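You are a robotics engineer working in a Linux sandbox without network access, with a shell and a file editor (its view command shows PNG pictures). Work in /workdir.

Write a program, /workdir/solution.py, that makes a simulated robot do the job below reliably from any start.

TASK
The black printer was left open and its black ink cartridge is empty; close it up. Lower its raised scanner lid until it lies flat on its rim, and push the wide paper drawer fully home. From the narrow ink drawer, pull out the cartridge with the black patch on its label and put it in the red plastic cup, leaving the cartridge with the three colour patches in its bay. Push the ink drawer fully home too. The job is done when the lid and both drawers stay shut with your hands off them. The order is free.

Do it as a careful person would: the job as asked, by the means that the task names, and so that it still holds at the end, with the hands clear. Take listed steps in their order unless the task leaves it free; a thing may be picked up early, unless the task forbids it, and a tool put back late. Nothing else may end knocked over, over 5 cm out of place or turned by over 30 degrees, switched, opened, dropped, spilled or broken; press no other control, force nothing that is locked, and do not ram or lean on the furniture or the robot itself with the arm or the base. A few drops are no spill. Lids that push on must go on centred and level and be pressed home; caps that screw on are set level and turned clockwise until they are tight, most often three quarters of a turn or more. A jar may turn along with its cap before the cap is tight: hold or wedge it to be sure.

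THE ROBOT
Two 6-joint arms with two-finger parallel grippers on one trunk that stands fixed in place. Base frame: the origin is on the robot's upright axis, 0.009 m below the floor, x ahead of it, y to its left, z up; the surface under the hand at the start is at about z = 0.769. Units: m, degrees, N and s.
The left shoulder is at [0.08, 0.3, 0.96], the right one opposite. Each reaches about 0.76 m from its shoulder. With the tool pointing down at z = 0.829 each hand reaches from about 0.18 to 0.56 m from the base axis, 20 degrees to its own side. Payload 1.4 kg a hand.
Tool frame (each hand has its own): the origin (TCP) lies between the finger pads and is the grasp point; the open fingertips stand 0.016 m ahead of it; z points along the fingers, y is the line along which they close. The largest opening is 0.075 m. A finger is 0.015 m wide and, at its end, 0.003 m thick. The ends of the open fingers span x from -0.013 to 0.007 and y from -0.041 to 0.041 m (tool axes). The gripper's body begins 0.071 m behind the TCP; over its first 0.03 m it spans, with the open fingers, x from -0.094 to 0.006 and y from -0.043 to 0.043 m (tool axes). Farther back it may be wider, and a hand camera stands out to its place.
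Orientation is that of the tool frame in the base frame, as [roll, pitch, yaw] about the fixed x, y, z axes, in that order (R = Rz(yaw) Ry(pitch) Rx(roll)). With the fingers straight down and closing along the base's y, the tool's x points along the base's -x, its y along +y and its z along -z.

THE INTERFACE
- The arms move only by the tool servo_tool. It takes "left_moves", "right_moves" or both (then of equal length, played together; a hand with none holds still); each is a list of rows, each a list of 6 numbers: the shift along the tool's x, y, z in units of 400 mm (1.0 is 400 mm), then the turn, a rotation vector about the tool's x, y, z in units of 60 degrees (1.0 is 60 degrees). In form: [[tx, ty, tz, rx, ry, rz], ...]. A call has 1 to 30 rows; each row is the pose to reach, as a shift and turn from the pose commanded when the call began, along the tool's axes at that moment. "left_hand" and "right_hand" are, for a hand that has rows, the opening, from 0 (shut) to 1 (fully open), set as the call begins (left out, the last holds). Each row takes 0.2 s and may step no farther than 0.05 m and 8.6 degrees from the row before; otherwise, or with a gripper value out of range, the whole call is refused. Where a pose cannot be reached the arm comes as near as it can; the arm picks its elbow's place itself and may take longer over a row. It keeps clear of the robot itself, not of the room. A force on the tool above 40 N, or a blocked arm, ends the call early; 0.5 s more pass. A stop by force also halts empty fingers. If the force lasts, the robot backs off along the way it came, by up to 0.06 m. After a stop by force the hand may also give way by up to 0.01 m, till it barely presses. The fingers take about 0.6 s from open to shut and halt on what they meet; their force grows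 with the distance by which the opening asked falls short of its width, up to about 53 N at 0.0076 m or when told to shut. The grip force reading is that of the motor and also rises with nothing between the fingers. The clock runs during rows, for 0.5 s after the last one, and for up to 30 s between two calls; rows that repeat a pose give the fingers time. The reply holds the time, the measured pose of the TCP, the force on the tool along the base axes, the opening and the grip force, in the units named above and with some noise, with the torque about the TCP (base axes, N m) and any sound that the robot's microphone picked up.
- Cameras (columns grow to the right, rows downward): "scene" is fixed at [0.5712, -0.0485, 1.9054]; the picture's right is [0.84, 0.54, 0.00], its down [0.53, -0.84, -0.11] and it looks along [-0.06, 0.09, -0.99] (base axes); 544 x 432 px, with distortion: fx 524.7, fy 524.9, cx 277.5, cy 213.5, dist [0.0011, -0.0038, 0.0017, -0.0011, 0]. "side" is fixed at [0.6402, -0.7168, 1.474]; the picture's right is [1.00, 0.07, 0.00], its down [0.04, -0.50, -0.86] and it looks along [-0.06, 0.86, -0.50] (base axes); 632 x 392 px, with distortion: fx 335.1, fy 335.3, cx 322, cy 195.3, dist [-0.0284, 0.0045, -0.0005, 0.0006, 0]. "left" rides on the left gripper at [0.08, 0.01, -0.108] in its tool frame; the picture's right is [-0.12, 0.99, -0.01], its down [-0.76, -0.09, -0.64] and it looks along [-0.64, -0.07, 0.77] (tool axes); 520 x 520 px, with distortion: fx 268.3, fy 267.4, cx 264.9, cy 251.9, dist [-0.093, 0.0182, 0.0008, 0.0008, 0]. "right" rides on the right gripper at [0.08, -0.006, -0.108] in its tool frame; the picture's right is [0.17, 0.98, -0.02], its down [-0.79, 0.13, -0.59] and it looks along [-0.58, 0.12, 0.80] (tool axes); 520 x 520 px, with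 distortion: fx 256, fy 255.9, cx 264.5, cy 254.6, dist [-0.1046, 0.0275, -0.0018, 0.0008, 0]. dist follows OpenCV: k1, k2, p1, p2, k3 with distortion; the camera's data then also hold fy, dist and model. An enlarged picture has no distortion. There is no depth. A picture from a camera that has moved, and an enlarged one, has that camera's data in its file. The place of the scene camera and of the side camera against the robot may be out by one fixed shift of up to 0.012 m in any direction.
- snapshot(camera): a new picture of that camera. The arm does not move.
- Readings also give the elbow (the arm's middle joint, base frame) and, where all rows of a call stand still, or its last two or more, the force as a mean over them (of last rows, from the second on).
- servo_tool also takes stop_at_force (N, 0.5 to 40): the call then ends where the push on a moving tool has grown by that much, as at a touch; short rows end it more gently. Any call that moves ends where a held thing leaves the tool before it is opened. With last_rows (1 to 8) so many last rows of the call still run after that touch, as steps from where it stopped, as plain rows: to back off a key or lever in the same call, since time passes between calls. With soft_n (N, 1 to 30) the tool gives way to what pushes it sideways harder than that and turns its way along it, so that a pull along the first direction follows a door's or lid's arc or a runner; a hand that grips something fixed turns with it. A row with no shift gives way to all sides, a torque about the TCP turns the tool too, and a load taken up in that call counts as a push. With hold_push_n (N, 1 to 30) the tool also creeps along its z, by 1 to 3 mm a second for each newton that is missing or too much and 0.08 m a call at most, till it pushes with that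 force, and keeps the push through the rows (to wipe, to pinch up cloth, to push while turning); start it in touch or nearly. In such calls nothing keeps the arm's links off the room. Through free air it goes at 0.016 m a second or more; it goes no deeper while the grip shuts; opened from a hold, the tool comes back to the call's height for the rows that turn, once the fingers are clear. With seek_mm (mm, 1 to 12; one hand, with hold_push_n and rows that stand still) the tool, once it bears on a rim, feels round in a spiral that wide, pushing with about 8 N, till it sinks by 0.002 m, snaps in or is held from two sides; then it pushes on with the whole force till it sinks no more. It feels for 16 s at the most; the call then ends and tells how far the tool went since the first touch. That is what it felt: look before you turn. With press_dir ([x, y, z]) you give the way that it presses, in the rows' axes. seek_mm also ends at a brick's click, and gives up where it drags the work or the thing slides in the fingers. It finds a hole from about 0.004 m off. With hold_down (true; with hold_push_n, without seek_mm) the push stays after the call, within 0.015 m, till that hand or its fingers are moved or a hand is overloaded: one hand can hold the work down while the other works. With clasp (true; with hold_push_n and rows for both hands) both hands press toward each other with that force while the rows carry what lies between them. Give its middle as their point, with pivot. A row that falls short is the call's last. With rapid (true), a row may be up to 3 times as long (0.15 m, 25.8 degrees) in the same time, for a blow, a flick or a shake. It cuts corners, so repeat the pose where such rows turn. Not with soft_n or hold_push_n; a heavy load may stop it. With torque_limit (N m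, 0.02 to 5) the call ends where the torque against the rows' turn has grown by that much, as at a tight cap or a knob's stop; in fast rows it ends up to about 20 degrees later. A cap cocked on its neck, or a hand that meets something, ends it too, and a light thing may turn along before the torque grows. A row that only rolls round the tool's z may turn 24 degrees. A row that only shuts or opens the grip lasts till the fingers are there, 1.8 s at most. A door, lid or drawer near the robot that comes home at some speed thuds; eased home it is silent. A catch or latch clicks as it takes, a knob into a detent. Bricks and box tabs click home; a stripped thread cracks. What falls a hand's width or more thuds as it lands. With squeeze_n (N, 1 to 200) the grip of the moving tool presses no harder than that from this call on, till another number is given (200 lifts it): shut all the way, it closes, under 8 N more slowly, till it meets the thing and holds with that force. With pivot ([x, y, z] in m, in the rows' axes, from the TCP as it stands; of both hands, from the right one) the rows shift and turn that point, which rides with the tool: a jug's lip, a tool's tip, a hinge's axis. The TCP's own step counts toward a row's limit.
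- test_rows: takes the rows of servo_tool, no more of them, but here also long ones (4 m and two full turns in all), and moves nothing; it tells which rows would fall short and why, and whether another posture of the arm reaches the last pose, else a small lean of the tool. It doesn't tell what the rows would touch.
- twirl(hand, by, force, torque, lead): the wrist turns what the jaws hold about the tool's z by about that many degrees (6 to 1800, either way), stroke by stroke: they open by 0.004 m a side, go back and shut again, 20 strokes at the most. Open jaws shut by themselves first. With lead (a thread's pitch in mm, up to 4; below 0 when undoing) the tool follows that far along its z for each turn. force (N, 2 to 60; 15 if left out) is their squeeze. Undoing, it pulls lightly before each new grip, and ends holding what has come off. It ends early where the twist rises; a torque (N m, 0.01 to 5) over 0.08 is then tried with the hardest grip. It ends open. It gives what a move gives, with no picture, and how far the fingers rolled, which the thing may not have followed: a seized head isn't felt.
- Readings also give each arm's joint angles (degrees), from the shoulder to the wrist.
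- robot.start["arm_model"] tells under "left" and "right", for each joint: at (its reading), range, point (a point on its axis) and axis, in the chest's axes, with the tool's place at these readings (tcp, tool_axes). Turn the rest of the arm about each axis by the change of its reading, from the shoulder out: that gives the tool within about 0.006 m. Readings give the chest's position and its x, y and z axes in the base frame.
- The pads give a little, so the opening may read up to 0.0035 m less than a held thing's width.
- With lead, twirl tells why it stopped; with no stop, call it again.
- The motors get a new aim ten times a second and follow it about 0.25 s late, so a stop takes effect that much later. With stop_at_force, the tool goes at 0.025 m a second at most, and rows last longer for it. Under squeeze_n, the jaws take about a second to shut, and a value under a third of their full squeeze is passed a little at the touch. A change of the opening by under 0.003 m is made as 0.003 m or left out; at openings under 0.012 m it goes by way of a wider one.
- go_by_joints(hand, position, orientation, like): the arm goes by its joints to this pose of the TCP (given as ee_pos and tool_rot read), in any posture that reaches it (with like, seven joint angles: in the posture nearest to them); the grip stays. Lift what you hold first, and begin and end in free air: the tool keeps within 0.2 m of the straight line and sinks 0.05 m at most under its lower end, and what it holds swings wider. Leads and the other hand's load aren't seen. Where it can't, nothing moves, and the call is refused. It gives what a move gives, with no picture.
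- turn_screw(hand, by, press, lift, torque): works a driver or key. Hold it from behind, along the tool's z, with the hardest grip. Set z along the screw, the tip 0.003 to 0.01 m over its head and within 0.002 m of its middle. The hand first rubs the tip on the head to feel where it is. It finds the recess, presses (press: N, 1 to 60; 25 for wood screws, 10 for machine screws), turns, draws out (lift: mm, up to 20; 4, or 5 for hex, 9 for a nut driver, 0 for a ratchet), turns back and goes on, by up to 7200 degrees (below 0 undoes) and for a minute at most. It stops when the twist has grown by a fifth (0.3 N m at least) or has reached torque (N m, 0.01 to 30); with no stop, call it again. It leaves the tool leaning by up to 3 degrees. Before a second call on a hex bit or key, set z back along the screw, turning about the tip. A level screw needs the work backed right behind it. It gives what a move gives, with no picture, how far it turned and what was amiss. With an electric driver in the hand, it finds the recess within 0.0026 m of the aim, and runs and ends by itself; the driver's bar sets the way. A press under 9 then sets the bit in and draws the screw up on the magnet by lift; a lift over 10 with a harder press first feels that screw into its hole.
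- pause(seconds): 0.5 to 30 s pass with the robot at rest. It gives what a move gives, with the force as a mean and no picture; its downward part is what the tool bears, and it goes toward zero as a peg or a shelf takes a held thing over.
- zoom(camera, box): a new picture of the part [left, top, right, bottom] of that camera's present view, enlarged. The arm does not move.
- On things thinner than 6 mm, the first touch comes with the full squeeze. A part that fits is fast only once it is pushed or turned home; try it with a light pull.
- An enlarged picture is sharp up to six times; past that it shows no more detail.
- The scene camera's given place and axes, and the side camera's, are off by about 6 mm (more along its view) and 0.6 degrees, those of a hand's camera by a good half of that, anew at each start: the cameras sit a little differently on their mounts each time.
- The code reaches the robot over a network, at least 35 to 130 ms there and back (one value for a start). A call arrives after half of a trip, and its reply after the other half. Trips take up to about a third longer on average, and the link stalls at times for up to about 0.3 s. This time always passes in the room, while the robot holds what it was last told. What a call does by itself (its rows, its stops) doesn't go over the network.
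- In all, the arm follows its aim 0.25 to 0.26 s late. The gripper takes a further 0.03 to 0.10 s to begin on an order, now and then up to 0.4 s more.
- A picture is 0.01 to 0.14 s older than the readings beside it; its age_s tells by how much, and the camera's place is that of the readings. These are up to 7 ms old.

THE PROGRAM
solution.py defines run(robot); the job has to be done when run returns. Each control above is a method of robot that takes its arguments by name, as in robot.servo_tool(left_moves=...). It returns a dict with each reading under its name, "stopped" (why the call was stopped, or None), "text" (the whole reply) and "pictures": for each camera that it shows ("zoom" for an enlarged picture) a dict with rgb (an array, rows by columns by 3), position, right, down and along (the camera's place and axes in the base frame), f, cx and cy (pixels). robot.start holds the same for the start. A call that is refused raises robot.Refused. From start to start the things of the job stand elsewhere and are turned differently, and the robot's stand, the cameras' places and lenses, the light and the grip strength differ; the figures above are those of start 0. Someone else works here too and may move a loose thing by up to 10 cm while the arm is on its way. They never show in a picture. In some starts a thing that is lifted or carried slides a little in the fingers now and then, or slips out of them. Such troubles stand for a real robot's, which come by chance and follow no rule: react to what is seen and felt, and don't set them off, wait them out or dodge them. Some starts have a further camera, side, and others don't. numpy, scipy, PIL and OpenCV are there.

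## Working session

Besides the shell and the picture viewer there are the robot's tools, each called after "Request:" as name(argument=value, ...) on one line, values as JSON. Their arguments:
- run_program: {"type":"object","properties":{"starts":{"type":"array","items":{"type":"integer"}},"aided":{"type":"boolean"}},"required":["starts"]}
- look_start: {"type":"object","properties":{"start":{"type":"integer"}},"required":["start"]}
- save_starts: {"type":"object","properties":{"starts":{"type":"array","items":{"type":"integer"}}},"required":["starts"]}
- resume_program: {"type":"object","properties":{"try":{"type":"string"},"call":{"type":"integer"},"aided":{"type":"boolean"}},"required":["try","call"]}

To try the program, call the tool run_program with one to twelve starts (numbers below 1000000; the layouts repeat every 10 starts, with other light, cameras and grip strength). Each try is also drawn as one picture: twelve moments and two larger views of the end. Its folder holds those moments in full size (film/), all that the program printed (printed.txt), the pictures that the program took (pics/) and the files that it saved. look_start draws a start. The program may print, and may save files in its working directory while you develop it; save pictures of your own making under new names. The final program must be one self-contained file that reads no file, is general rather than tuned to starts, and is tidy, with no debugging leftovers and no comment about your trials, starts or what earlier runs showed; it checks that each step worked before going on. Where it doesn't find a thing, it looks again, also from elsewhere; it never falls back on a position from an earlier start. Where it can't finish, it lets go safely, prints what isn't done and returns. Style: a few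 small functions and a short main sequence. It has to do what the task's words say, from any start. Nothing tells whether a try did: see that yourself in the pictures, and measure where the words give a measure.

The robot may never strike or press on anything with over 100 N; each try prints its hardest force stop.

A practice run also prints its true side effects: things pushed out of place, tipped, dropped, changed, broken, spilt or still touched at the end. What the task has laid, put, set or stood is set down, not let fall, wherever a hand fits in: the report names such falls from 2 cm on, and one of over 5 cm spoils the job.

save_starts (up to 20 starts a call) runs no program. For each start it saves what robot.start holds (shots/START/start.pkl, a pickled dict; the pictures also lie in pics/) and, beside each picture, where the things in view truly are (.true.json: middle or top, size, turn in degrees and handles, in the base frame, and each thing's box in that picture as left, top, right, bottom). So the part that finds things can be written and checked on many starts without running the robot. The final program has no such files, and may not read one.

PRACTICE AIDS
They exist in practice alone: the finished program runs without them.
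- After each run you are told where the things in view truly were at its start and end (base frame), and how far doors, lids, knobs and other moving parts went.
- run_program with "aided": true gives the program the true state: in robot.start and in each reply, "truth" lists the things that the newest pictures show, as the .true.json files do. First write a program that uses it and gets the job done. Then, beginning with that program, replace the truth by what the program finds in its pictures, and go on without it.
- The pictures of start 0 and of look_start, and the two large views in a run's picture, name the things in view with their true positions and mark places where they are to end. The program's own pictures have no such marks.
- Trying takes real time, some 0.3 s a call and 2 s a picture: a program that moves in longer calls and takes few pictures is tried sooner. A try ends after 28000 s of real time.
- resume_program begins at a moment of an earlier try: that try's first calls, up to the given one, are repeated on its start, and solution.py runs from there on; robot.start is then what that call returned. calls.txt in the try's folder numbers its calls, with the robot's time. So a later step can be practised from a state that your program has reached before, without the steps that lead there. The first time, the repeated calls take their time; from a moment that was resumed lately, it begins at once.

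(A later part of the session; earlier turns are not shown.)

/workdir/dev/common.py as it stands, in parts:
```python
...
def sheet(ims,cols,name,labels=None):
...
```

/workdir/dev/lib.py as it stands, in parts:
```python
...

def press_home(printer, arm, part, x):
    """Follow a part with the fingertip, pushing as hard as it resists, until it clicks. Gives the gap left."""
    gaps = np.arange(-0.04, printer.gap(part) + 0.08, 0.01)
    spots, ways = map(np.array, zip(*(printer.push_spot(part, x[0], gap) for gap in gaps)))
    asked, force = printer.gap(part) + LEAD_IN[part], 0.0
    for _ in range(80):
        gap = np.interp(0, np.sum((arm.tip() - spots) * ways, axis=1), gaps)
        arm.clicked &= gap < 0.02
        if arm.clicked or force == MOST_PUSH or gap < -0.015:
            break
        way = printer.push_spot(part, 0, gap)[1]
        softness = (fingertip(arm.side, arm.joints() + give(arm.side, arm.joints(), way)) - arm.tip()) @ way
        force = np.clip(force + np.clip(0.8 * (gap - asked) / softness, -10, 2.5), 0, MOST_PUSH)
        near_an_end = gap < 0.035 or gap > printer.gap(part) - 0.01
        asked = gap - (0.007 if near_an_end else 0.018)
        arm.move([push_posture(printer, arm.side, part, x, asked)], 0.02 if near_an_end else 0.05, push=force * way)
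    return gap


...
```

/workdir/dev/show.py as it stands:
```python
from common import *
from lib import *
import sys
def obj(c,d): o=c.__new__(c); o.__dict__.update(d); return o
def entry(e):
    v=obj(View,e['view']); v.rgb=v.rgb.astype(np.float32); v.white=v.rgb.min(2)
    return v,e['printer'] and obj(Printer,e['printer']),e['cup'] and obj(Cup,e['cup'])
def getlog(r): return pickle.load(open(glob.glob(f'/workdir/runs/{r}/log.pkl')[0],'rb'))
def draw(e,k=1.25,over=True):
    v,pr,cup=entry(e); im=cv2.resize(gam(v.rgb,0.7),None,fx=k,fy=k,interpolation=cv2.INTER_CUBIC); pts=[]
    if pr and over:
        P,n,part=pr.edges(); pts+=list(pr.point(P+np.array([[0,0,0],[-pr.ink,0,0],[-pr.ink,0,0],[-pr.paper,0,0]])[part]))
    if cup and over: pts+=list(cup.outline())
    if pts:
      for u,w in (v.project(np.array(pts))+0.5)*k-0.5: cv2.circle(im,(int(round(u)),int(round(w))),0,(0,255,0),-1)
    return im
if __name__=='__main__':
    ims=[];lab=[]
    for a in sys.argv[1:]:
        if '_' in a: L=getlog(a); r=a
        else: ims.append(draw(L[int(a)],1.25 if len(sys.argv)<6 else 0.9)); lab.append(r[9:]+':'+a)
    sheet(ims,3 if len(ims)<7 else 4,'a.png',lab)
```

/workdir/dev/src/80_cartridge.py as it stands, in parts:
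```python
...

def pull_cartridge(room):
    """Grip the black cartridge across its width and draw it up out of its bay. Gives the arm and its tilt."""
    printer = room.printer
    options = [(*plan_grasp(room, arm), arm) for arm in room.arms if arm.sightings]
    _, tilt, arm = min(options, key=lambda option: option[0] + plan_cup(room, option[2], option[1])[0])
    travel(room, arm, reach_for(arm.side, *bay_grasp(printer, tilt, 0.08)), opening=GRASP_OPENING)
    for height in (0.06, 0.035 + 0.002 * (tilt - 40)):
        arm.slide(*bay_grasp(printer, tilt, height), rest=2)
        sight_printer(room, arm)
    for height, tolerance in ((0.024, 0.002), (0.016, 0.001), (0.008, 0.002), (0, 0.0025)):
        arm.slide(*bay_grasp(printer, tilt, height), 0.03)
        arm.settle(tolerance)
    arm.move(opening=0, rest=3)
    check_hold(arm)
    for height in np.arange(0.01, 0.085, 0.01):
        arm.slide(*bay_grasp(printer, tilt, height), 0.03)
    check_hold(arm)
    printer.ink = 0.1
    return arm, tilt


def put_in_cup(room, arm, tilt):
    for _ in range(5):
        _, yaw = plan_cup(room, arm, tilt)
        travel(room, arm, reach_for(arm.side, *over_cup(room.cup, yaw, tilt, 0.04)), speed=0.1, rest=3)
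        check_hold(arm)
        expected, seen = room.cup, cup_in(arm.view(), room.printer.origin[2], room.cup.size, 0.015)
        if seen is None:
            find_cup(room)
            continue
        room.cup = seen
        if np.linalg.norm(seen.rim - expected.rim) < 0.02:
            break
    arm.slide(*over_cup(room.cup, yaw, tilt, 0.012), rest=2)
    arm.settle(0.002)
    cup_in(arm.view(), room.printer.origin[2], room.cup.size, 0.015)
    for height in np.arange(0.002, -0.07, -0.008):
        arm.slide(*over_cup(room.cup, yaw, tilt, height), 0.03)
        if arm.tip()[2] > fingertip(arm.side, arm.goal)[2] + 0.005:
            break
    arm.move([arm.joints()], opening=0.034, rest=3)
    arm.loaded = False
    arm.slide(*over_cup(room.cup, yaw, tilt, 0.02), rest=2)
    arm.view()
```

Request:
run_program(starts=[0,5,9], aided=true)

```text
start 0: the program ran to its end; ended at 203 s after 157 calls; force stops 0; side effects: none; picture: runs/009_start0/film.png
truly, at the start (base frame, m): printer scanner lid middle [0.826, 0.171, 0.982], turned to 28.0 degrees (shut 0.0, open 70.0); printer paper drawer middle [0.707, 0.168, 0.779], slid to 0.08 (shut 0.0, open 0.29); black ink cartridge middle [0.606, 0.025, 0.812], turned 91.0 degrees; plastic cup middle [0.565, -0.203, 0.803], turned 39.0 degrees; printer ink drawer middle [0.611, 0.009, 0.802], slid to 0.0966 (shut 0.0, open 0.1); power adapter middle [0.401, 0.422, 0.707], turned -103.0 degrees; printer power key middle [0.623, 0.278, 0.876], slid to -0.0 (shut 0.0, open 0.003); printer copy key middle [0.623, 0.25, 0.876], slid to -0.0 (shut 0.0, open 0.003); printer photo key middle [0.624, 0.222, 0.876], slid to -0.0 (shut 0.0, open 0.003); printer scan key middle [0.625, 0.194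, 0.876], slid to -0.0 (shut 0.0, open 0.003); printer test page key middle [0.625, 0.167, 0.876], slid to -0.0 (shut 0.0, open 0.003); printer head clean key middle [0.626, 0.139, 0.876], slid to -0.0 (shut 0.0, open 0.003); black tape roll middle [0.544, 0.503, 0.692], turned 3.0 degrees; stack of copy paper middle [0.715, 0.168, 0.784], turned -89.0 degrees; wooden plaque middle [0.421, 0.595, 0.681], turned -93.0 degrees; colour ink cartridge middle [0.607, -0.006, 0.812], turned -89.0 degrees
truly, at the end (base frame, m): printer scanner lid middle [0.806, 0.17, 0.906], turned to -0.0 degrees (shut 0.0, open 70.0); printer paper drawer middle [0.787, 0.17, 0.779], slid to 0.0 (shut 0.0, open 0.29); black ink cartridge middle [0.58, -0.199, 0.825], turned 102.0 degrees; plastic cup middle [0.58, -0.199, 0.803], turned 37.0 degrees; printer ink drawer middle [0.708, 0.012, 0.802], slid to 0.0 (shut 0.0, open 0.1); printer power key middle [0.623, 0.278, 0.876], slid to -0.0 (shut 0.0, open 0.003); printer copy key middle [0.623, 0.25, 0.876], slid to -0.0 (shut 0.0, open 0.003); printer photo key middle [0.624, 0.222, 0.876], slid to -0.0 (shut 0.0, open 0.003); printer scan key middle [0.625, 0.194, 0.876], slid to -0.0 (shut 0.0, open 0.003); printer test page key middle [0.625, 0.167, 0.876], slid to -0.0 (shut 0.0, open 0.003); power adapter middle [0.401, 0.422, 0.707], turned -103.0 degrees; printer head clean key middle [0.626, 0.139, 0.876], slid to -0.0 (shut 0.0, open 0.003)
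truly, parts that move: printer scanner lid turns from 0 (shut) to 70 (open) degrees: 28 at the start, -0 to 28 on the way, -0 at the end; printer paper drawer slides from 0 (shut) to 290 (open) mm: 80 at the start, -0 to 80 on the way, 0 at the end; printer ink drawer slides from 0 (shut) to 100 (open) mm: 96.6 at the start, -0 to 98.2 on the way, 0 at the end; printer power key slides from 0 (shut) to 3 (open) mm: -0 at the start, -0 to -0 on the way, -0 at the end; printer copy key slides from 0 (shut) to 3 (open) mm: -0 at the start, -0 to -0 on the way, -0 at the end; printer photo key slides from 0 (shut) to 3 (open) mm: -0 at the start, -0 to -0 on the way, -0 at the end; printer scan key slides from 0 (shut) to 3 (open) mm: -0 at the start, -0 to -0 on the way, -0 at the end; printer test page key slides from 0 (shut) to 3 (open) mm: -0 at the start, -0 to -0 on the way, -0 at the end

start 5: the program ran to its end; ended at 184 s after 137 calls; force stops 0; side effects: none; picture: runs/009_start5/film.png
truly, at the start (base frame, m): printer scanner lid middle [0.397, 0.694, 0.999], turned to 35.5 degrees (shut 0.0, open 70.0); printer paper drawer middle [0.313, 0.594, 0.778], slid to 0.08 (shut 0.0, open 0.29); black ink cartridge middle [0.352, 0.421, 0.811], turned 140.0 degrees; plastic cup middle [0.371, 0.232, 0.803], turned -121.0 degrees; printer ink drawer middle [0.367, 0.415, 0.8], slid to 0.1 (shut 0.0, open 0.1); colour ink cartridge middle [0.376, 0.401, 0.811], turned -40.0 degrees; printer head clean key middle [0.282, 0.514, 0.875], slid to -0.0 (shut 0.0, open 0.003); printer test page key middle [0.261, 0.532, 0.875], slid to -0.0 (shut 0.0, open 0.003); printer scan key middle [0.239, 0.55, 0.875], slid to -0.0 (shut 0.0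, open 0.003); printer photo key middle [0.218, 0.568, 0.875], slid to -0.0 (shut 0.0, open 0.003); stack of copy paper middle [0.319, 0.6, 0.782], turned -40.0 degrees; printer copy key middle [0.197, 0.586, 0.875], slid to -0.0 (shut 0.0, open 0.003); printer output tray middle [0.354, 0.642, 0.803], slid to 0.0 (shut 0.0, open 0.15); desk pencil drawer middle [0.656, 0.119, 0.698], slid to 0.0 (shut 0.0, open 0.28); printer power key middle [0.175, 0.604, 0.875], slid to -0.0 (shut 0.0, open 0.003); printer middle [0.369, 0.66, 0.832], turned -40.0 degrees
truly, at the end (base frame, m): printer scanner lid middle [0.377, 0.67, 0.905], turned to -0.0 degrees (shut 0.0, open 70.0); printer paper drawer middle [0.365, 0.655, 0.778], slid to 0.0 (shut 0.0, open 0.29); black ink cartridge middle [0.369, 0.234, 0.821], turned 138.0 degrees; plastic cup middle [0.369, 0.234, 0.803], turned -123.0 degrees; printer ink drawer middle [0.431, 0.491, 0.8], slid to 0.0 (shut 0.0, open 0.1); printer head clean key middle [0.282, 0.514, 0.875], slid to -0.0 (shut 0.0, open 0.003); printer test page key middle [0.261, 0.532, 0.875], slid to -0.0 (shut 0.0, open 0.003); colour ink cartridge middle [0.44, 0.478, 0.811], turned -40.0 degrees; printer scan key middle [0.239, 0.55, 0.875], slid to -0.0 (shut 0.0, open 0.003); printer photo key middle [0.218, 0.568, 0.875], slid to -0.0 (shut 0.0, open 0.003); printer copy key middle [0.197, 0.586, 0.875], slid to -0.0 (shut 0.0, open 0.003); printer power key middle [0.175, 0.604, 0.875], slid to -0.0 (shut 0.0, open 0.003); printer output tray middle [0.354, 0.642, 0.803], slid to 0.0 (shut 0.0, open 0.15); printer middle [0.369, 0.66, 0.832], turned -40.0 degrees; stack of copy paper middle [0.37, 0.661, 0.782], turned -40.0 degrees
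truly, parts that move: printer scanner lid turns from 0 (shut) to 70 (open) degrees: 35.5 at the start, -0 to 35.5 on the way, -0 at the end; printer paper drawer slides from 0 (shut) to 290 (open) mm: 80 at the start, -0 to 80 on the way, 0 at the end; printer ink drawer slides from 0 (shut) to 100 (open) mm: 100 at the start, -0 to 100 on the way, 0 at the end; printer head clean key slides from 0 (shut) to 3 (open) mm: -0 at the start, -0 to -0 on the way, -0 at the end; printer test page key slides from 0 (shut) to 3 (open) mm: -0 at the start, -0 to -0 on the way, -0 at the end; printer scan key slides from 0 (shut) to 3 (open) mm: -0 at the start, -0 to -0 on the way, -0 at the end; printer photo key slides from 0 (shut) to 3 (open) mm: -0 at the start, -0 to -0 on the way, -0 at the end; printer copy key slides from 0 (shut) to 3 (open) mm: -0 at the start, -0 to -0 on the way, -0 at the end

start 9: the program ran to its end; ended at 199 s after 133 calls; force stops 0; side effects: none; picture: runs/009_start9/film.png
truly, at the start (base frame, m): printer scanner lid middle [0.817, -0.041, 0.965], turned to 25.1 degrees (shut 0.0, open 70.0); printer paper drawer middle [0.739, 0.044, 0.769], slid to 0.08 (shut 0.0, open 0.29); black ink cartridge middle [0.562, 0.027, 0.802], turned 43.0 degrees; plastic cup middle [0.346, -0.123, 0.795], turned -28.0 degrees; printer ink drawer middle [0.554, 0.013, 0.791], slid to 0.1 (shut 0.0, open 0.1); perforated monitor riser middle [0.438, -0.355, 0.812], turned -121.0 degrees; statement envelope middle [0.393, -0.413, 0.76], turned -155.0 degrees; printer cord middle [0.606, -0.509, 0.767]; colour ink cartridge middle [0.54, 0.006, 0.802], turned -137.0 degrees; printer head clean key middle [0.663, 0.085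, 0.866], slid to -0.0 (shut 0.0, open 0.003); printer test page key middle [0.683, 0.104, 0.866], slid to -0.0 (shut 0.0, open 0.003); printer scan key middle [0.704, 0.123, 0.866], slid to -0.0 (shut 0.0, open 0.003); printer photo key middle [0.725, 0.142, 0.866], slid to -0.0 (shut 0.0, open 0.003); printer copy key middle [0.745, 0.161, 0.866], slid to -0.0 (shut 0.0, open 0.003); printer power key middle [0.766, 0.18, 0.866], slid to -0.0 (shut 0.0, open 0.003); power adapter middle [0.722, 0.433, 0.704], turned -80.0 degrees
truly, at the end (base frame, m): printer scanner lid middle [0.806, -0.029, 0.896], turned to -0.0 degrees (shut 0.0, open 70.0); printer paper drawer middle [0.793, -0.015, 0.769], slid to 0.0 (shut 0.0, open 0.29); black ink cartridge middle [0.333, -0.1, 0.816], turned 32.0 degrees; plastic cup middle [0.332, -0.097, 0.795], turned -19.0 degrees; printer ink drawer middle [0.622, -0.06, 0.791], slid to 0.0 (shut 0.0, open 0.1); perforated monitor riser middle [0.438, -0.355, 0.812], turned -121.0 degrees; statement envelope middle [0.393, -0.413, 0.76], turned -155.0 degrees; printer head clean key middle [0.663, 0.085, 0.866], slid to -0.0 (shut 0.0, open 0.003); printer test page key middle [0.683, 0.104, 0.866], slid to -0.0 (shut 0.0, open 0.003); colour ink cartridge middle [0.608, -0.068, 0.802], turned -137.0 degrees; printer scan key middle [0.704, 0.123, 0.866], slid to -0.0 (shut 0.0, open 0.003)
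truly, parts that move: printer scanner lid turns from 0 (shut) to 70 (open) degrees: 25.1 at the start, -0 to 25.1 on the way, -0 at the end; printer paper drawer slides from 0 (shut) to 290 (open) mm: 80 at the start, -0 to 80 on the way, 0 at the end; printer ink drawer slides from 0 (shut) to 100 (open) mm: 100 at the start, -0 to 100 on the way, 0 at the end; printer head clean key slides from 0 (shut) to 3 (open) mm: -0 at the start, -0 to -0 on the way, -0 at the end; printer test page key slides from 0 (shut) to 3 (open) mm: -0 at the start, -0 to -0 on the way, -0 at the end; printer scan key slides from 0 (shut) to 3 (open) mm: -0 at the start, -0 to -0 on the way, -0 at the end; printer photo key slides from 0 (shut) to 3 (open) mm: -0 at the start, -0 to -0 on the way, -0 at the end; printer copy key slides from 0 (shut) to 3 (open) mm: -0 at the start, -0 to -0 on the way, -0 at the end
```

```bash
cd /workdir; f(){ sed -E 's/ dq\[[^]]*\]//; s/pull_cartridge/pull/; s/put_in_cup/put/; s/ pr\[-?0 -?0 -?0\]//; s/np.float64//' ; }; for s in 0 9; do echo "== $s"; grep -E "learn|cup \(|cup None" runs/009_start$s/out.txt | f | cut -c1-110; grep -E "put_in_cup/|put_in_cup tip" runs/009_start$s/out.txt | f | sed -E 's/\| i[0-9.]* p[0-9.]* l[0-9.]*//'; done; echo; grep -E "press_home|heard|shut" runs/009_start0/out.txt | f | sed -E 's/ c\[.*cup\[[^]]*\]//; s/ op[-0-9.]*//; s/press_home//'
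```

```text
== 0
  cup ('[-90.9 -367.1 -0.0]', (0.995))
  cup ('[-90.2 -366.7 -0.0]', (0.99))
  learn surprise [0.4 9.6 -2.0] [3.8 1.8 -4.8] offs [-0.1 0.3 0.2 1.6 -0.2 5.1] shift [-6.6 -3.2 -4.0]
  learn surprise [0.1 1.0 0.4] [0.3 0.5 -0.3] offs [-0.3 0.3 0.3 1.9 -0.2 5.1] shift [-2.2 -2.2 -1.0]
  learn surprise [-2.7 -5.4 -0.2] [0.8 -0.4 0.4] offs [-0.7 0.0 0.4 2.1 0.3 4.7] shift [0.2 3.5 1.3]
  learn surprise [-14.8 0.3 -3.3] [-2.0 -2.3 -1.1] offs [2.1 -1.1 2.2 1.0 -3.9 1.4] shift [0.0 0.0 0.0]
  learn surprise [-0.7 -0.3 3.8] [1.0 -1.5 0.4] offs [2.0 -1.9 2.8 0.6 -3.7 1.2] shift [0.0 0.0 0.0]
  learn surprise [1.5 -0.0 -3.2] [0.4 -1.2 -0.1] offs [2.0 -1.7 3.4 -0.3 -3.8 1.1] shift [0.0 0.0 0.0]
  learn surprise [-0.5 -2.8 -0.6] [1.1 -0.4 0.8] offs [1.7 -1.7 3.3 0.2 -3.5 1.0] shift [0.0 0.0 0.0]
  learn surprise [0.5 -0.4 -0.4] [1.5 -0.6 1.0] offs [1.6 -1.9 3.7 -0.2 -3.2 0.8] shift [0.0 0.0 0.0]
  cup None
  cup ('[-90.1 -365.6 -0.0]', (0.975))
  cup ('[-90.0 -366.2 -0.0]', (0.983))
  cup None
  cup ('[-90.3 -365.5 -0.0]', (0.982))
  cup ('[-90.0 -366.3 -0.0]', (0.983))
  cup None
  cup ('[-90.2 -365.4 -0.0]', (0.984))
  cup ('[-90.0 -366.3 -0.0]', (0.983))
  cup None
  cup ('[-90.7 -366.1 -0.0]', (0.989))
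  cup ('[-90.0 -366.3 -0.0]', (0.984))
  cup None
  cup ('[-90.4 -365.7 -0.0]', (0.981))
  cup ('[-90.0 -366.2 -0.0]', (0.983))
  cup None
55 r put/travel tip[-105.0 -368.9 139.9] err[-3.0 -0.1 -4.1] op21.2 ft[4 1 -0]  c[-90 -367 134] t1 cup[-90 -368 34]
59 r put/travel tip[-105.1 -368.1 139.6] err[-3.3 0.2 -4.4] op21.2 ft[-3 -0 -2]  c[-90 -367 134] t0 cup[-90 -368 34]
63 r put/travel tip[-105.1 -368.1 139.6] err[-3.3 0.2 -4.4] op21.2 ft[-2 -0 -2]
67 r put/travel tip[-105.1 -368.1 139.6] err[-3.3 0.2 -4.4] op21.2 ft[-2 -0 -2]
71 r put/travel tip[-105.1 -368.1 139.6] err[-3.3 0.2 -4.4] op21.2 ft[-3 -0 -1]
75 r put/slide tip[-104.5 -367.5 113.3] err[-2.7 0.8 -2.7] op21.2 ft[-0 -0 3]  c[-89 -367 108] t0 cup[-90 -368 34]
82 r put/slide tip[-103.1 -368.1 105.0] err[-1.3 0.3 -1.0] op21.2 ft[-0 0 2]  c[-87 -366 100] t0 cup[-90 -368 34]
83 r put/slide tip[-104.1 -368.7 94.6] err[-2.3 -0.4 -3.4] op21.2 ft[-1 1 1]  c[-88 -366 89] t0 cup[-90 -368 34]
84 r put/slide tip[-103.7 -368.5 87.7] err[-1.9 -0.2 -2.3] op21.2 ft[0 1 2]  c[-87 -366 82] t0 cup[-90 -368 34]
85 r put/slide tip[-104.5 -368.5 79.2] err[-2.7 -0.1 -2.8] op21.2 ft[0 -0 2]  c[-88 -366 73] t0 cup[-90 -368 34]
86 r put/slide tip[-103.8 -368.3 71.1] err[-2.0 0.0 -2.9] op21.2 ft[1 0 1]  c[-87 -366 65] t0 cup[-89 -367 34]
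87 r put/slide tip[-104.7 -368.5 62.7] err[-2.8 -0.2 -3.2] op21.2 ft[0 0 1]  c[-88 -366 56] t0 cup[-88 -366 34]
88 r put/slide tip[-99.5 -367.6 61.4] err[2.3 0.7 3.4] op21.2 ft[-1 1 3]  c[-83 -365 55] t1 cup[-82 -366 34]
89 r put/slide tip[-94.2 -366.8 61.6] err[7.7 1.6 11.6] op21.2 ft[-1 0 5]  c[-77 -365 56] t3 cup[-76 -365 35]
90 r put tip[-93.3 -366.6 63.0] err[0.9 0.2 1.4] op34.2 ft[-1 -0 -3]  c[-75 -365 56] t1 cup[-75 -365 34]
91 r put/slide tip[-102.2 -369.3 122.0] err[-0.4 -1.0 -2.0] op34.2 ft[-0 -0 -3]
== 9
  cup ('[-73.7 -401.5 0.0]', (1.027))
  cup ('[-74.4 -401.2 -0.0]', (1.005))
  learn surprise [-8.8 4.7 7.1] [1.1 0.4 2.5] offs [0.3 -0.4 -0.1 0.1 2.0 -1.2] shift [5.0 -2.0 -4.1]
  learn surprise [0.7 0.1 -4.3] [0.3 -0.6 0.1] offs [0.3 -0.1 -0.0 -0.5 2.0 -1.3] shift [1.6 -0.8 2.5]
  learn surprise [0.1 -7.0 2.2] [0.6 -0.2 0.5] offs [0.1 -0.5 -0.1 -0.2 2.3 -1.5] shift [3.5 3.9 1.3]
  learn surprise [-5.8 17.7 2.6] [0.4 -2.9 0.4] offs [1.1 1.9 -2.1 -3.5 -2.3 -2.2] shift [0.0 0.0 0.0]
  learn surprise [-6.3 1.5 -3.2] [-2.3 -0.5 -1.2] offs [2.0 3.0 -3.4 -2.6 -3.1 -1.3] shift [0.0 0.0 0.0]
  learn surprise [-6.7 6.7 2.1] [-0.4 -1.0 -0.4] offs [1.2 -1.5 1.1 -0.4 1.5 -0.6] shift [0.0 0.0 0.0]
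  learn surprise [-1.1 -0.1 0.7] [-0.4 -0.5 -0.3] offs [1.3 -1.7 1.4 -0.5 1.3 -0.5] shift [0.0 0.0 0.0]
  cup ('[-75.3 -396.8 7.5]', (0.977))
  cup ('[-74.4 -396.1 5.8]', (0.978))
48 l put/travel tip[-88.6 -398.6 140.9] err[-2.6 -0.4 -3.1] op21.1 ft[5 0 -2]  c[-98 -402 119] t23 cup[-83 -402 36]
50 l put/slide tip[-89.9 -395.2 120.2] err[-3.1 -1.4 -3.3] op21.1 ft[0 -1 1]  c[-99 -400 99] t23 cup[-83 -402 36]
57 l put/slide tip[-88.9 -393.3 110.3] err[-2.1 0.4 -3.2] op21.1 ft[-1 1 2]  c[-98 -398 89] t23 cup[-84 -401 36]
58 l put/slide tip[-88.5 -393.2 103.0] err[-1.6 0.5 -2.5] op21.1 ft[0 0 1]  c[-98 -398 82] t22 cup[-90 -401 39]
59 l put/slide tip[-87.0 -393.6 98.2] err[-0.1 0.2 0.7] op21.0 ft[-0 0 3]  c[-97 -398 77] t22 cup[-91 -400 40]
60 l put/slide tip[-83.7 -393.7 92.4] err[3.2 0.1 2.8] op21.0 ft[0 0 3]  c[-93 -398 71] t21 cup[-97 -398 36]
61 l put/slide tip[-83.4 -393.9 86.1] err[3.5 -0.2 4.6] op21.0 ft[-1 1 2]  c[-92 -399 65] t21 cup[-97 -398 37]
62 l put/slide tip[-81.3 -394.6 80.0] err[5.6 -0.9 6.4] op21.0 ft[0 0 3]  c[-90 -399 59] t20 cup[-96 -398 39]
63 l put tip[-79.1 -394.9 81.8] err[2.2 -0.2 1.8] op34.0 ft[0 -1 -2]  c[-109 -396 57] t11 cup[-112 -395 36]
64 l put/slide tip[-87.3 -392.9 130.9] err[-0.5 0.8 -0.7] op34.0 ft[-0 -1 -3]

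93 r shut/travel tip[-304.5 -461.3 268.1] err[-0.8 -1.0 2.2] ft[2 1 3]
94 l shut/travel tip[-124.3 -164.0 58.8] err[-0.3 -0.6 0.8] ft[-3 4 2]
95 l  tip[-117.4 -164.7 58.5] err[-0.1 -1.3 0.5] F0.1 ft[-2 2 2]
96 l  tip[-109.9 -163.2 58.9] err[0.4 0.2 0.9] F0.1 ft[-3 3 3]
97 l  tip[-104.9 -163.2 59.3] err[-2.0 0.2 1.3] F0.0 ft[-5 3 2] | i95.9 p80.0 l27.9
98 l  tip[-98.7 -163.3 59.3] err[-0.8 0.0 1.3] F0.8 ft[-4 2 2] | i90.0 p80.0 l27.9
99 l  tip[-92.0 -163.3 59.3] err[-0.2 0.0 1.3] F1.1 ft[-4 3 2] | i83.0 p80.0 l27.9
100 l  tip[-74.2 -163.4 59.1] err[-0.3 -0.0 1.1] F1.2 ft[-5 3 3] | i65.9 p80.0 l27.8
101 l  tip[-56.5 -163.8 59.1] err[-0.3 -0.4 1.1] F1.3 ft[-6 3 3] | i48.4 p80.0 l27.8
102 l  tip[-38.7 -164.0 59.4] err[-0.2 -0.7 1.4] F1.4 ft[-5 4 3] | i30.8 p80.0 l27.8
103 l  tip[-21.1 -164.3 59.5] err[-0.4 -0.9 1.5] F1.5 ft[-7 4 2] | i13.1 p80.0 l27.8
104 l  tip[-14.0 -164.5 59.6] err[0.1 -1.1 1.6] F1.6 ft[-2 1 1] | i6.3 p80.0 l27.8
    heard: click
105 l  tip[-7.6 -163.2 60.4] err[-0.7 0.2 2.4] F1.6 ft[-9 5 3] | i-0.0 p80.0 l27.8
106 l shut tip[-44.1 -163.5 54.0] err[-1.5 -0.1 -4.0] ft[4 -4 -2] | i0.0 p80.0 l27.8
107 l shut/travel tip[-110.6 -97.7 14.7] err[-1.2 1.0 -1.3] ft[2 -4 -2]
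108 l  tip[-102.5 -99.2 18.2] err[1.1 -0.5 2.2] F0.3 ft[-3 3 2]
109 l  tip[-96.3 -98.0 15.2] err[-0.9 0.6 -0.8] F0.0 ft[-3 3 2] | i0.0 p80.0 l27.7
110 l  tip[-95.5 -97.8 9.0] err[-6.2 0.8 -7.0] F0.2 ft[-6 3 1] | i0.0 p79.3 l27.7
111 l  tip[-91.7 -97.7 11.4] err[-3.2 0.9 -4.6] F1.7 ft[-4 1 3] | i0.0 p75.8 l27.7
112 l  tip[-85.8 -97.0 15.6] err[-1.1 1.7 -0.4] F2.4 ft[-5 3 2] | i0.0 p69.9 l27.7
113 l  tip[-79.1 -97.1 16.0] err[-0.3 1.6 0.0] F2.7 ft[-6 2 2] | i0.0 p63.2 l27.7
114 l  tip[-59.5 -97.9 18.7] err[1.5 0.8 2.7] F2.7 ft[-5 2 1] | i0.0 p43.5 l27.7
115 l  tip[-41.7 -97.9 16.8] err[-0.1 0.7 0.8] F2.4 ft[-6 2 2] | i0.0 p25.7 l27.7
116 l  tip[-34.1 -96.7 16.7] err[0.6 2.0 0.7] F2.4 ft[-4 1 1] | i0.0 p17.9 l27.6
117 l  tip[-25.2 -97.5 19.1] err[1.9 1.2 3.1] F2.2 ft[-10 4 4] | i0.0 p8.8 l27.6
    heard: click
118 l  tip[-16.6 -97.0 18.5] err[1.5 1.7 2.5] F1.7 ft[-6 3 3] | i0.0 p-0.0 l27.6 pr[0 -1 0]
119 l shut tip[-52.5 -98.4 13.3] err[-0.8 0.2 -2.7] ft[5 -3 -2] | i0.0 p0.0 l27.6 pr[0 -1 0]
121 l shut/travel tip[77.0 131.8 310.0] err[-1.3 0.7 -0.0] ft[-8 1 -3]
122 l  tip[73.4 130.7 300.7] err[-0.4 -0.4 -3.0] F0.0 ft[10 -1 3]
123 l  tip[68.6 130.9 291.5] err[0.1 -0.2 -4.1] F0.0 ft[8 -0 3]
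124 l  tip[63.8 131.3 285.7] err[0.7 0.3 -0.9] F0.0 ft[5 -0 1] | i0.0 p0.0 l27.5 pr[0 -1 0]
125 l  tip[60.6 131.6 281.3] err[1.2 0.5 1.2] F0.0 ft[10 -1 3] | i0.0 p0.0 l26.6 pr[0 -1 0]
126 l  tip[58.6 131.9 277.4] err[1.7 0.8 2.0] F0.1 ft[4 -1 1] | i0.0 p0.0 l25.9 pr[0 -1 0]
127 l  tip[55.3 132.0 270.9] err[0.6 0.9 -0.6] F0.3 ft[4 1 -1] | i0.0 p0.0 l24.5 pr[0 -1 0]
128 l  tip[47.7 131.4 255.2] err[0.7 0.3 0.3] F0.3 ft[7 -0 2] | i0.0 p0.0 l21.2 pr[0 -1 0]
129 l  tip[39.6 131.9 235.9] err[-0.8 0.8 -2.9] F0.3 ft[7 0 1] | i0.0 p0.0 l17.2 pr[0 -1 0]
130 l  tip[34.4 130.8 218.0] err[0.5 -0.3 -0.8] F0.1 ft[-7 2 -0] | i0.0 p0.0 l13.9 pr[0 -1 0]
131 l  tip[30.9 131.2 204.5] err[1.6 0.2 3.8] F0.1 ft[0 1 2] | i0.0 p0.0 l11.2 pr[0 -1 0]
132 l  tip[26.5 130.4 187.3] err[-0.0 -0.7 0.3] F0.4 ft[-1 -0 2] | i0.0 p0.0 l7.8 pr[0 -1 0]
133 l  tip[22.6 131.4 165.7] err[-1.4 0.3 -3.8] F0.4 ft[1 0 2] | i0.0 p0.0 l3.7 pr[0 -1 0]
134 l  tip[22.1 132.4 161.1] err[-0.8 1.3 2.4] F0.0 ft[-6 1 1] | i0.0 p0.0 l2.8 pr[0 -1 0]
135 l  tip[23.1 131.9 159.2] err[0.6 0.8 5.2] F0.3 ft[-12 1 -1] | i-0.0 p0.0 l2.5 pr[0 -1 0]
136 l  tip[23.0 132.5 159.1] err[0.5 1.4 6.8] F0.7 ft[-2 -0 2] | i0.0 p0.0 l2.5 pr[0 -1 0]
137 l  tip[23.0 132.7 158.4] err[0.6 1.6 6.4] F1.3 ft[-1 0 4] | i0.0 p0.0 l2.4 pr[0 -1 0]
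138 l  tip[22.9 132.8 157.2] err[0.5 1.7 5.8] F1.9 ft[-11 1 2] | i0.0 p0.0 l2.3 pr[0 -1 0]
139 l  tip[22.8 131.5 156.5] err[0.5 0.5 6.3] F2.4 ft[-7 1 2] | i0.0 p0.0 l2.2 pr[0 -1 0]
140 l  tip[22.9 132.0 156.1] err[0.6 1.0 6.6] F3.0 ft[-2 -1 5]
141 l  tip[22.8 132.2 155.6] err[0.5 1.2 6.5] F3.6 ft[-3 -0 5]
142 l  tip[22.9 131.8 154.9] err[0.6 0.8 6.3] F4.2 ft[-2 0 6] | i0.0 p0.0 l2.1 pr[0 -1 0]
143 l  tip[22.6 132.0 154.4] err[0.4 1.0 6.5] F4.8 ft[-3 -0 6]
144 l  tip[22.5 131.7 153.3] err[0.3 0.6 5.9] F5.4 ft[-3 0 7] | i0.0 p0.0 l1.9 pr[0 -1 0]
145 l  tip[22.5 131.9 153.1] err[0.3 0.8 6.8] F5.9 ft[-3 1 8]
146 l  tip[22.4 132.1 152.1] err[0.2 1.0 6.0] F6.5 ft[-5 0 8] | i0.0 p0.0 l1.7 pr[0 -1 0]
147 l  tip[22.4 131.6 151.7] err[0.2 0.5 6.6] F7.1 ft[-6 1 8] | i0.0 p-0.0 l1.7 pr[0 -1 0]
148 l  tip[22.4 132.1 151.5] err[0.2 1.0 6.8] F7.7 ft[-7 0 8] | i0.0 p0.0 l1.7 pr[0 -1 0]
149 l  tip[22.6 132.3 150.7] err[0.4 1.2 6.2] F8.3 ft[-1 0 11] | i0.0 p0.0 l1.6 pr[0 -1 0]
150 l  tip[22.3 132.5 150.2] err[0.2 1.4 6.5] F8.9 ft[-5 -1 10]
151 l  tip[22.1 132.1 147.2] err[-0.0 1.0 4.0] F9.5 ft[1 -1 11] | i0.0 p0.0 l1.1 pr[0 -1 0]
    heard: click
152 l  tip[21.7 132.2 142.3] err[-0.3 1.1 2.1] F9.9 ft[-2 1 11] | i0.0 p0.0 l0.2 pr[0 -1 0]
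153 l shut tip[23.9 130.6 174.2] err[-1.1 -0.5 -3.0] ft[4 -0 -1] | i0.0 p0.0 l-0.0 pr[0 -1 0]
```

View /workdir/runs/009_start9/film.png

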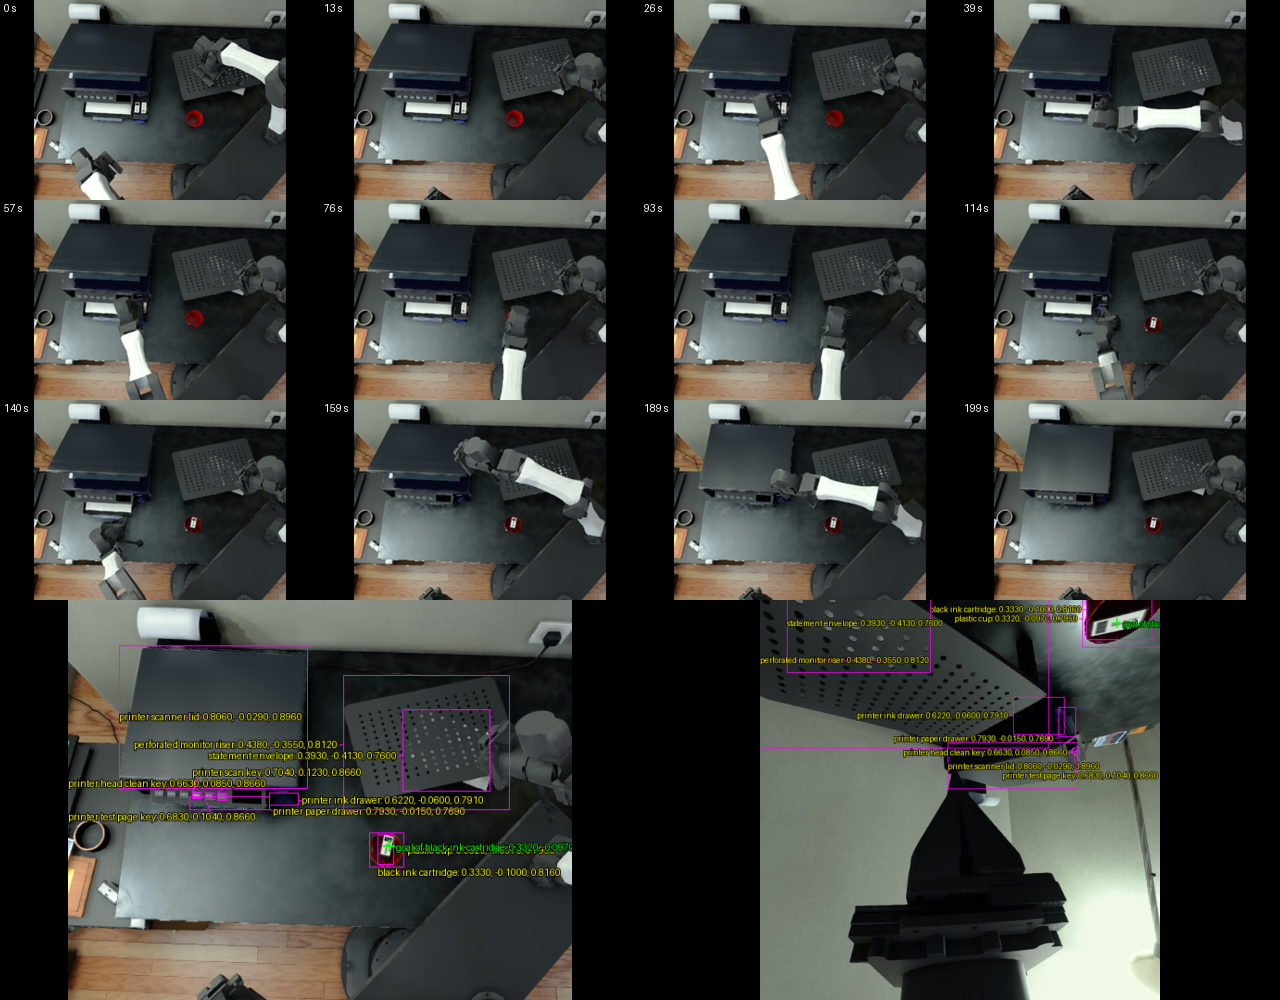

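```bash
cd /workdir; cat > dev/f.sh <<'E'
sed -E 's/ dq\[[^]]*\]//; s/pull_cartridge/pull/; s/put_in_cup/put/; s/ pr\[-?0 -?0 -?0\]//; s/np.float64//'
E
grep -E "pull_|view|plan_grasp|plan_cup" runs/009_start9/out.txt | tail -28 | sh dev/f.sh | sed -E 's/ p80.0 l[0-9.]*//'; grep view runs/009_start0/out.txt | grep put_ | tr '\n' ' '; grep -E "view|cup " runs/009_start5/out.txt | tail -8
```

```text
  plan plan_grasp 15.72 [40.00]
  plan plan_cup 0.00 [-62.37]
  plan plan_cup 0.05 [63.34]
24 r pull/travel tip[64.8 -536.8 273.0] err[0.9 1.0 3.3] op30.7 ft[-0 3 2]
25 l pull/travel tip[-72.8 -141.1 133.8] err[-0.4 -1.7 -1.2] op31.4 ft[-5 -3 -1]
26 l pull/slide tip[-61.5 -139.2 117.1] err[0.9 0.2 2.1] op31.4 ft[-3 -0 1]
  view 11 sight_printer left
28 l pull/slide tip[-52.6 -140.0 89.4] err[-0.6 -0.6 -0.6] op31.4 ft[-6 -3 -0]
  view 12 sight_printer left
30 l pull/slide tip[-52.6 -140.3 77.6] err[-1.1 -0.9 -1.4] op31.4 ft[-6 -1 2]
31 l pull/slide tip[-52.7 -140.1 70.0] err[-1.2 -0.7 -1.0] op31.4 ft[-2 -1 2]
37 l pull/slide tip[-51.2 -139.4 63.5] err[0.3 -0.0 0.5] op31.4 ft[-5 -2 3]
38 l pull/slide tip[-52.0 -139.5 54.9] err[-0.5 -0.1 -0.1] op31.4 ft[-1 0 2]
39 l pull tip[-51.8 -139.5 55.1] err[-0.3 -0.1 0.1] op21.0 ft[1 -1 3] | i99.9 c[-46 -141 43] t1 cup[-83 -402 36]
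40 l pull/slide tip[-52.4 -139.7 57.4] err[-0.9 -0.3 -7.6] op21.0 ft[1 -1 -4] | i100.0 c[-47 -141 44] t1 cup[-83 -402 36]
41 l pull/slide tip[-53.1 -139.6 60.7] err[-1.6 -0.2 -14.3] op21.0 ft[2 -0 -5] | i100.0 c[-48 -142 47] t2 cup[-83 -402 36]
42 l pull/slide tip[-53.1 -139.6 67.6] err[-1.6 -0.2 -17.4] op21.0 ft[2 0 -6] | i100.0 c[-48 -142 54] t2 cup[-83 -402 36]
43 l pull/slide tip[-53.4 -139.5 79.0] err[-1.9 -0.1 -16.0] op21.0 ft[0 0 -6] | i100.0 c[-48 -142 65] t2 cup[-83 -402 36]
44 l pull/slide tip[-57.6 -140.0 103.0] err[-1.1 -0.6 -2.0] op21.3 ft[4 2 -1] | i100.0 c[-57 -143 81] t22 cup[-83 -402 36]
45 l pull/slide tip[-64.3 -140.2 109.1] err[-2.8 -0.8 -5.9] op21.3 ft[6 2 -0] | i100.0 c[-64 -143 87] t23 cup[-83 -402 36]
46 l pull/slide tip[-69.4 -140.8 118.9] err[-2.9 -1.4 -6.1] op21.1 ft[4 1 -2] | i100.0 c[-70 -143 98] t23 cup[-83 -402 36]
47 l pull/slide tip[-73.7 -140.4 129.4] err[-2.2 -1.0 -5.6] op21.1 ft[5 2 -0] | i100.0 c[-74 -143 108] t23 cup[-83 -402 36]
  plan plan_cup 0.00 [-62.37]
  view 13 put left
  view 14 put left
  view 15 put left
  view 16 run scene
  view 17 run scene
  view 14 put_in_cup right   view 17 put_in_cup right   view 20 put_in_cup right   view 23 put_in_cup right   view 26 put_in_cup right   view 29 put_in_cup right   view 30 put_in_cup right   view 25 find_cup scene
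  cup ('[-180.5 -277.3 0.0]', np.float64(1.028))
  view 26 put_in_cup left
  cup None
75 l put_in_cup tip[-190.7 -276.7 65.0] err[0.2 0.6 0.7] dq[0.28 -0.57 -0.53 0.28 0.07 0.25] op34.2 ft[-0 -2 -3]
  view 27 put_in_cup left
  view 28 run scene
  view 29 run scene
```

```bash
cd /workdir/dev; python3 show.py 009_start9 13 14 15 009_start0 14 29 30
```

```text
(no output)
```

View /workdir/tmp/a.png

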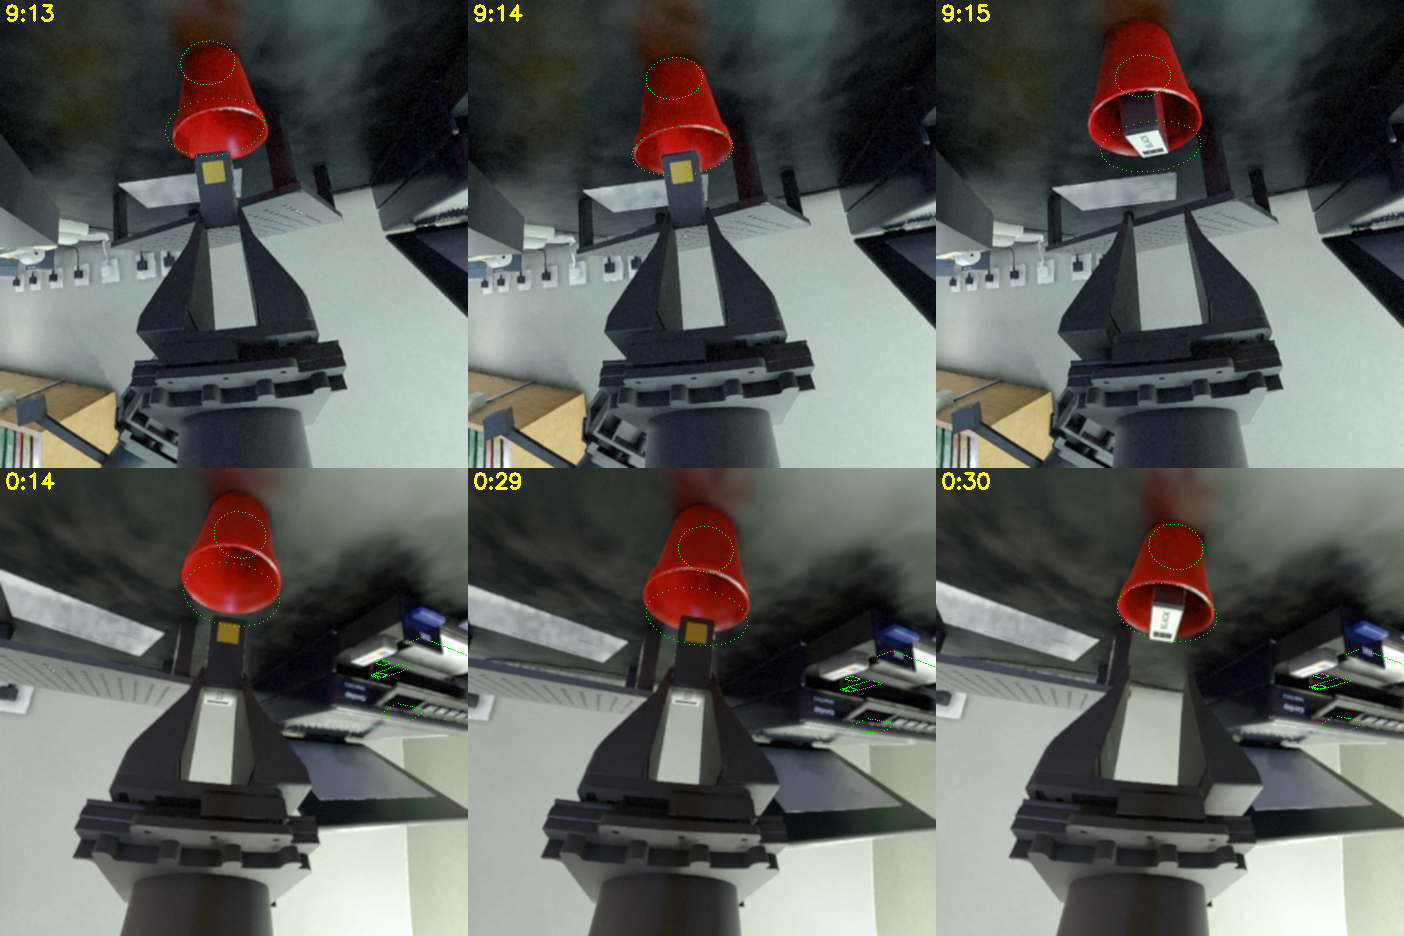

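```bash
cd /workdir/dev; for s in 0 5 9; do grep "  fit" ../runs/009_start$s/out.txt | tr -d '\n' | sed 's/  fit//g'; echo; done; cat > t14.py <<'E'
from show import *
ims=[]
for r in('009_start9','009_start0'):
    L=getlog(r); e=dict(L[3],printer=L[4]['printer']); ims+=[draw(e,1.3),draw(L[7],1.8)[:560,120:820]]
sheet(ims,2,'a.png')
E
python3 t14.py
```

```text
 [97.3 80.4] [1.00 1.00 0.86 1.00] [97.4 80.4] [1.00 1.00 1.00 1.00] [96.4 79.7] [0.92 1.00 1.00 1.00] [96.1 79.8] [0.94 1.00 1.00 1.00] [96.6 80.0] [0.94 1.00 1.00 0.98] [96.5 80.3] [0.94 0.82 1.00 1.00] [96.6 80.7] [1.00 0.86 1.00 0.92] [96.5 80.4] [0.94 0.79 1.00 1.00] [96.6 80.1] [0.75 0.91 1.00 1.00] [96.9 80.2] [0.50 0.91 1.00 1.00]
 [100.5 80.1] [1.00 1.00 0.86 1.00] [100.6 80.1] [0.94 1.00 1.00 1.00] [100.0 79.9] [0.97 0.97 1.00 1.00] [100.0 80.0] [0.92 0.91 1.00 1.00] [100.1 79.9] [0.94 1.00 1.00 1.00] [99.8 79.7] [0.81 0.91 1.00 1.00] [99.7 79.6] [0.53 0.91 1.00 1.00]
 [90.6 70.5] [0.36 1.00 0.71 1.00] [90.5 70.5] [0.36 1.00 1.00 1.00] [91.0 70.5] [0.14 0.91 0.83 1.00] [91.9 70.3] [0.33 0.95 0.79 1.00] [92.5 70.9] [0.50 0.88 0.79 1.00] [92.7 70.6] [0.36 1.00 0.88 0.85] [93.4 70.4] [0.28 0.97 0.79 0.89] [93.0 71.0] [0.36 0.91 0.88 1.00] [92.5 71.2] [0.56 0.91 1.00 1.00]
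```

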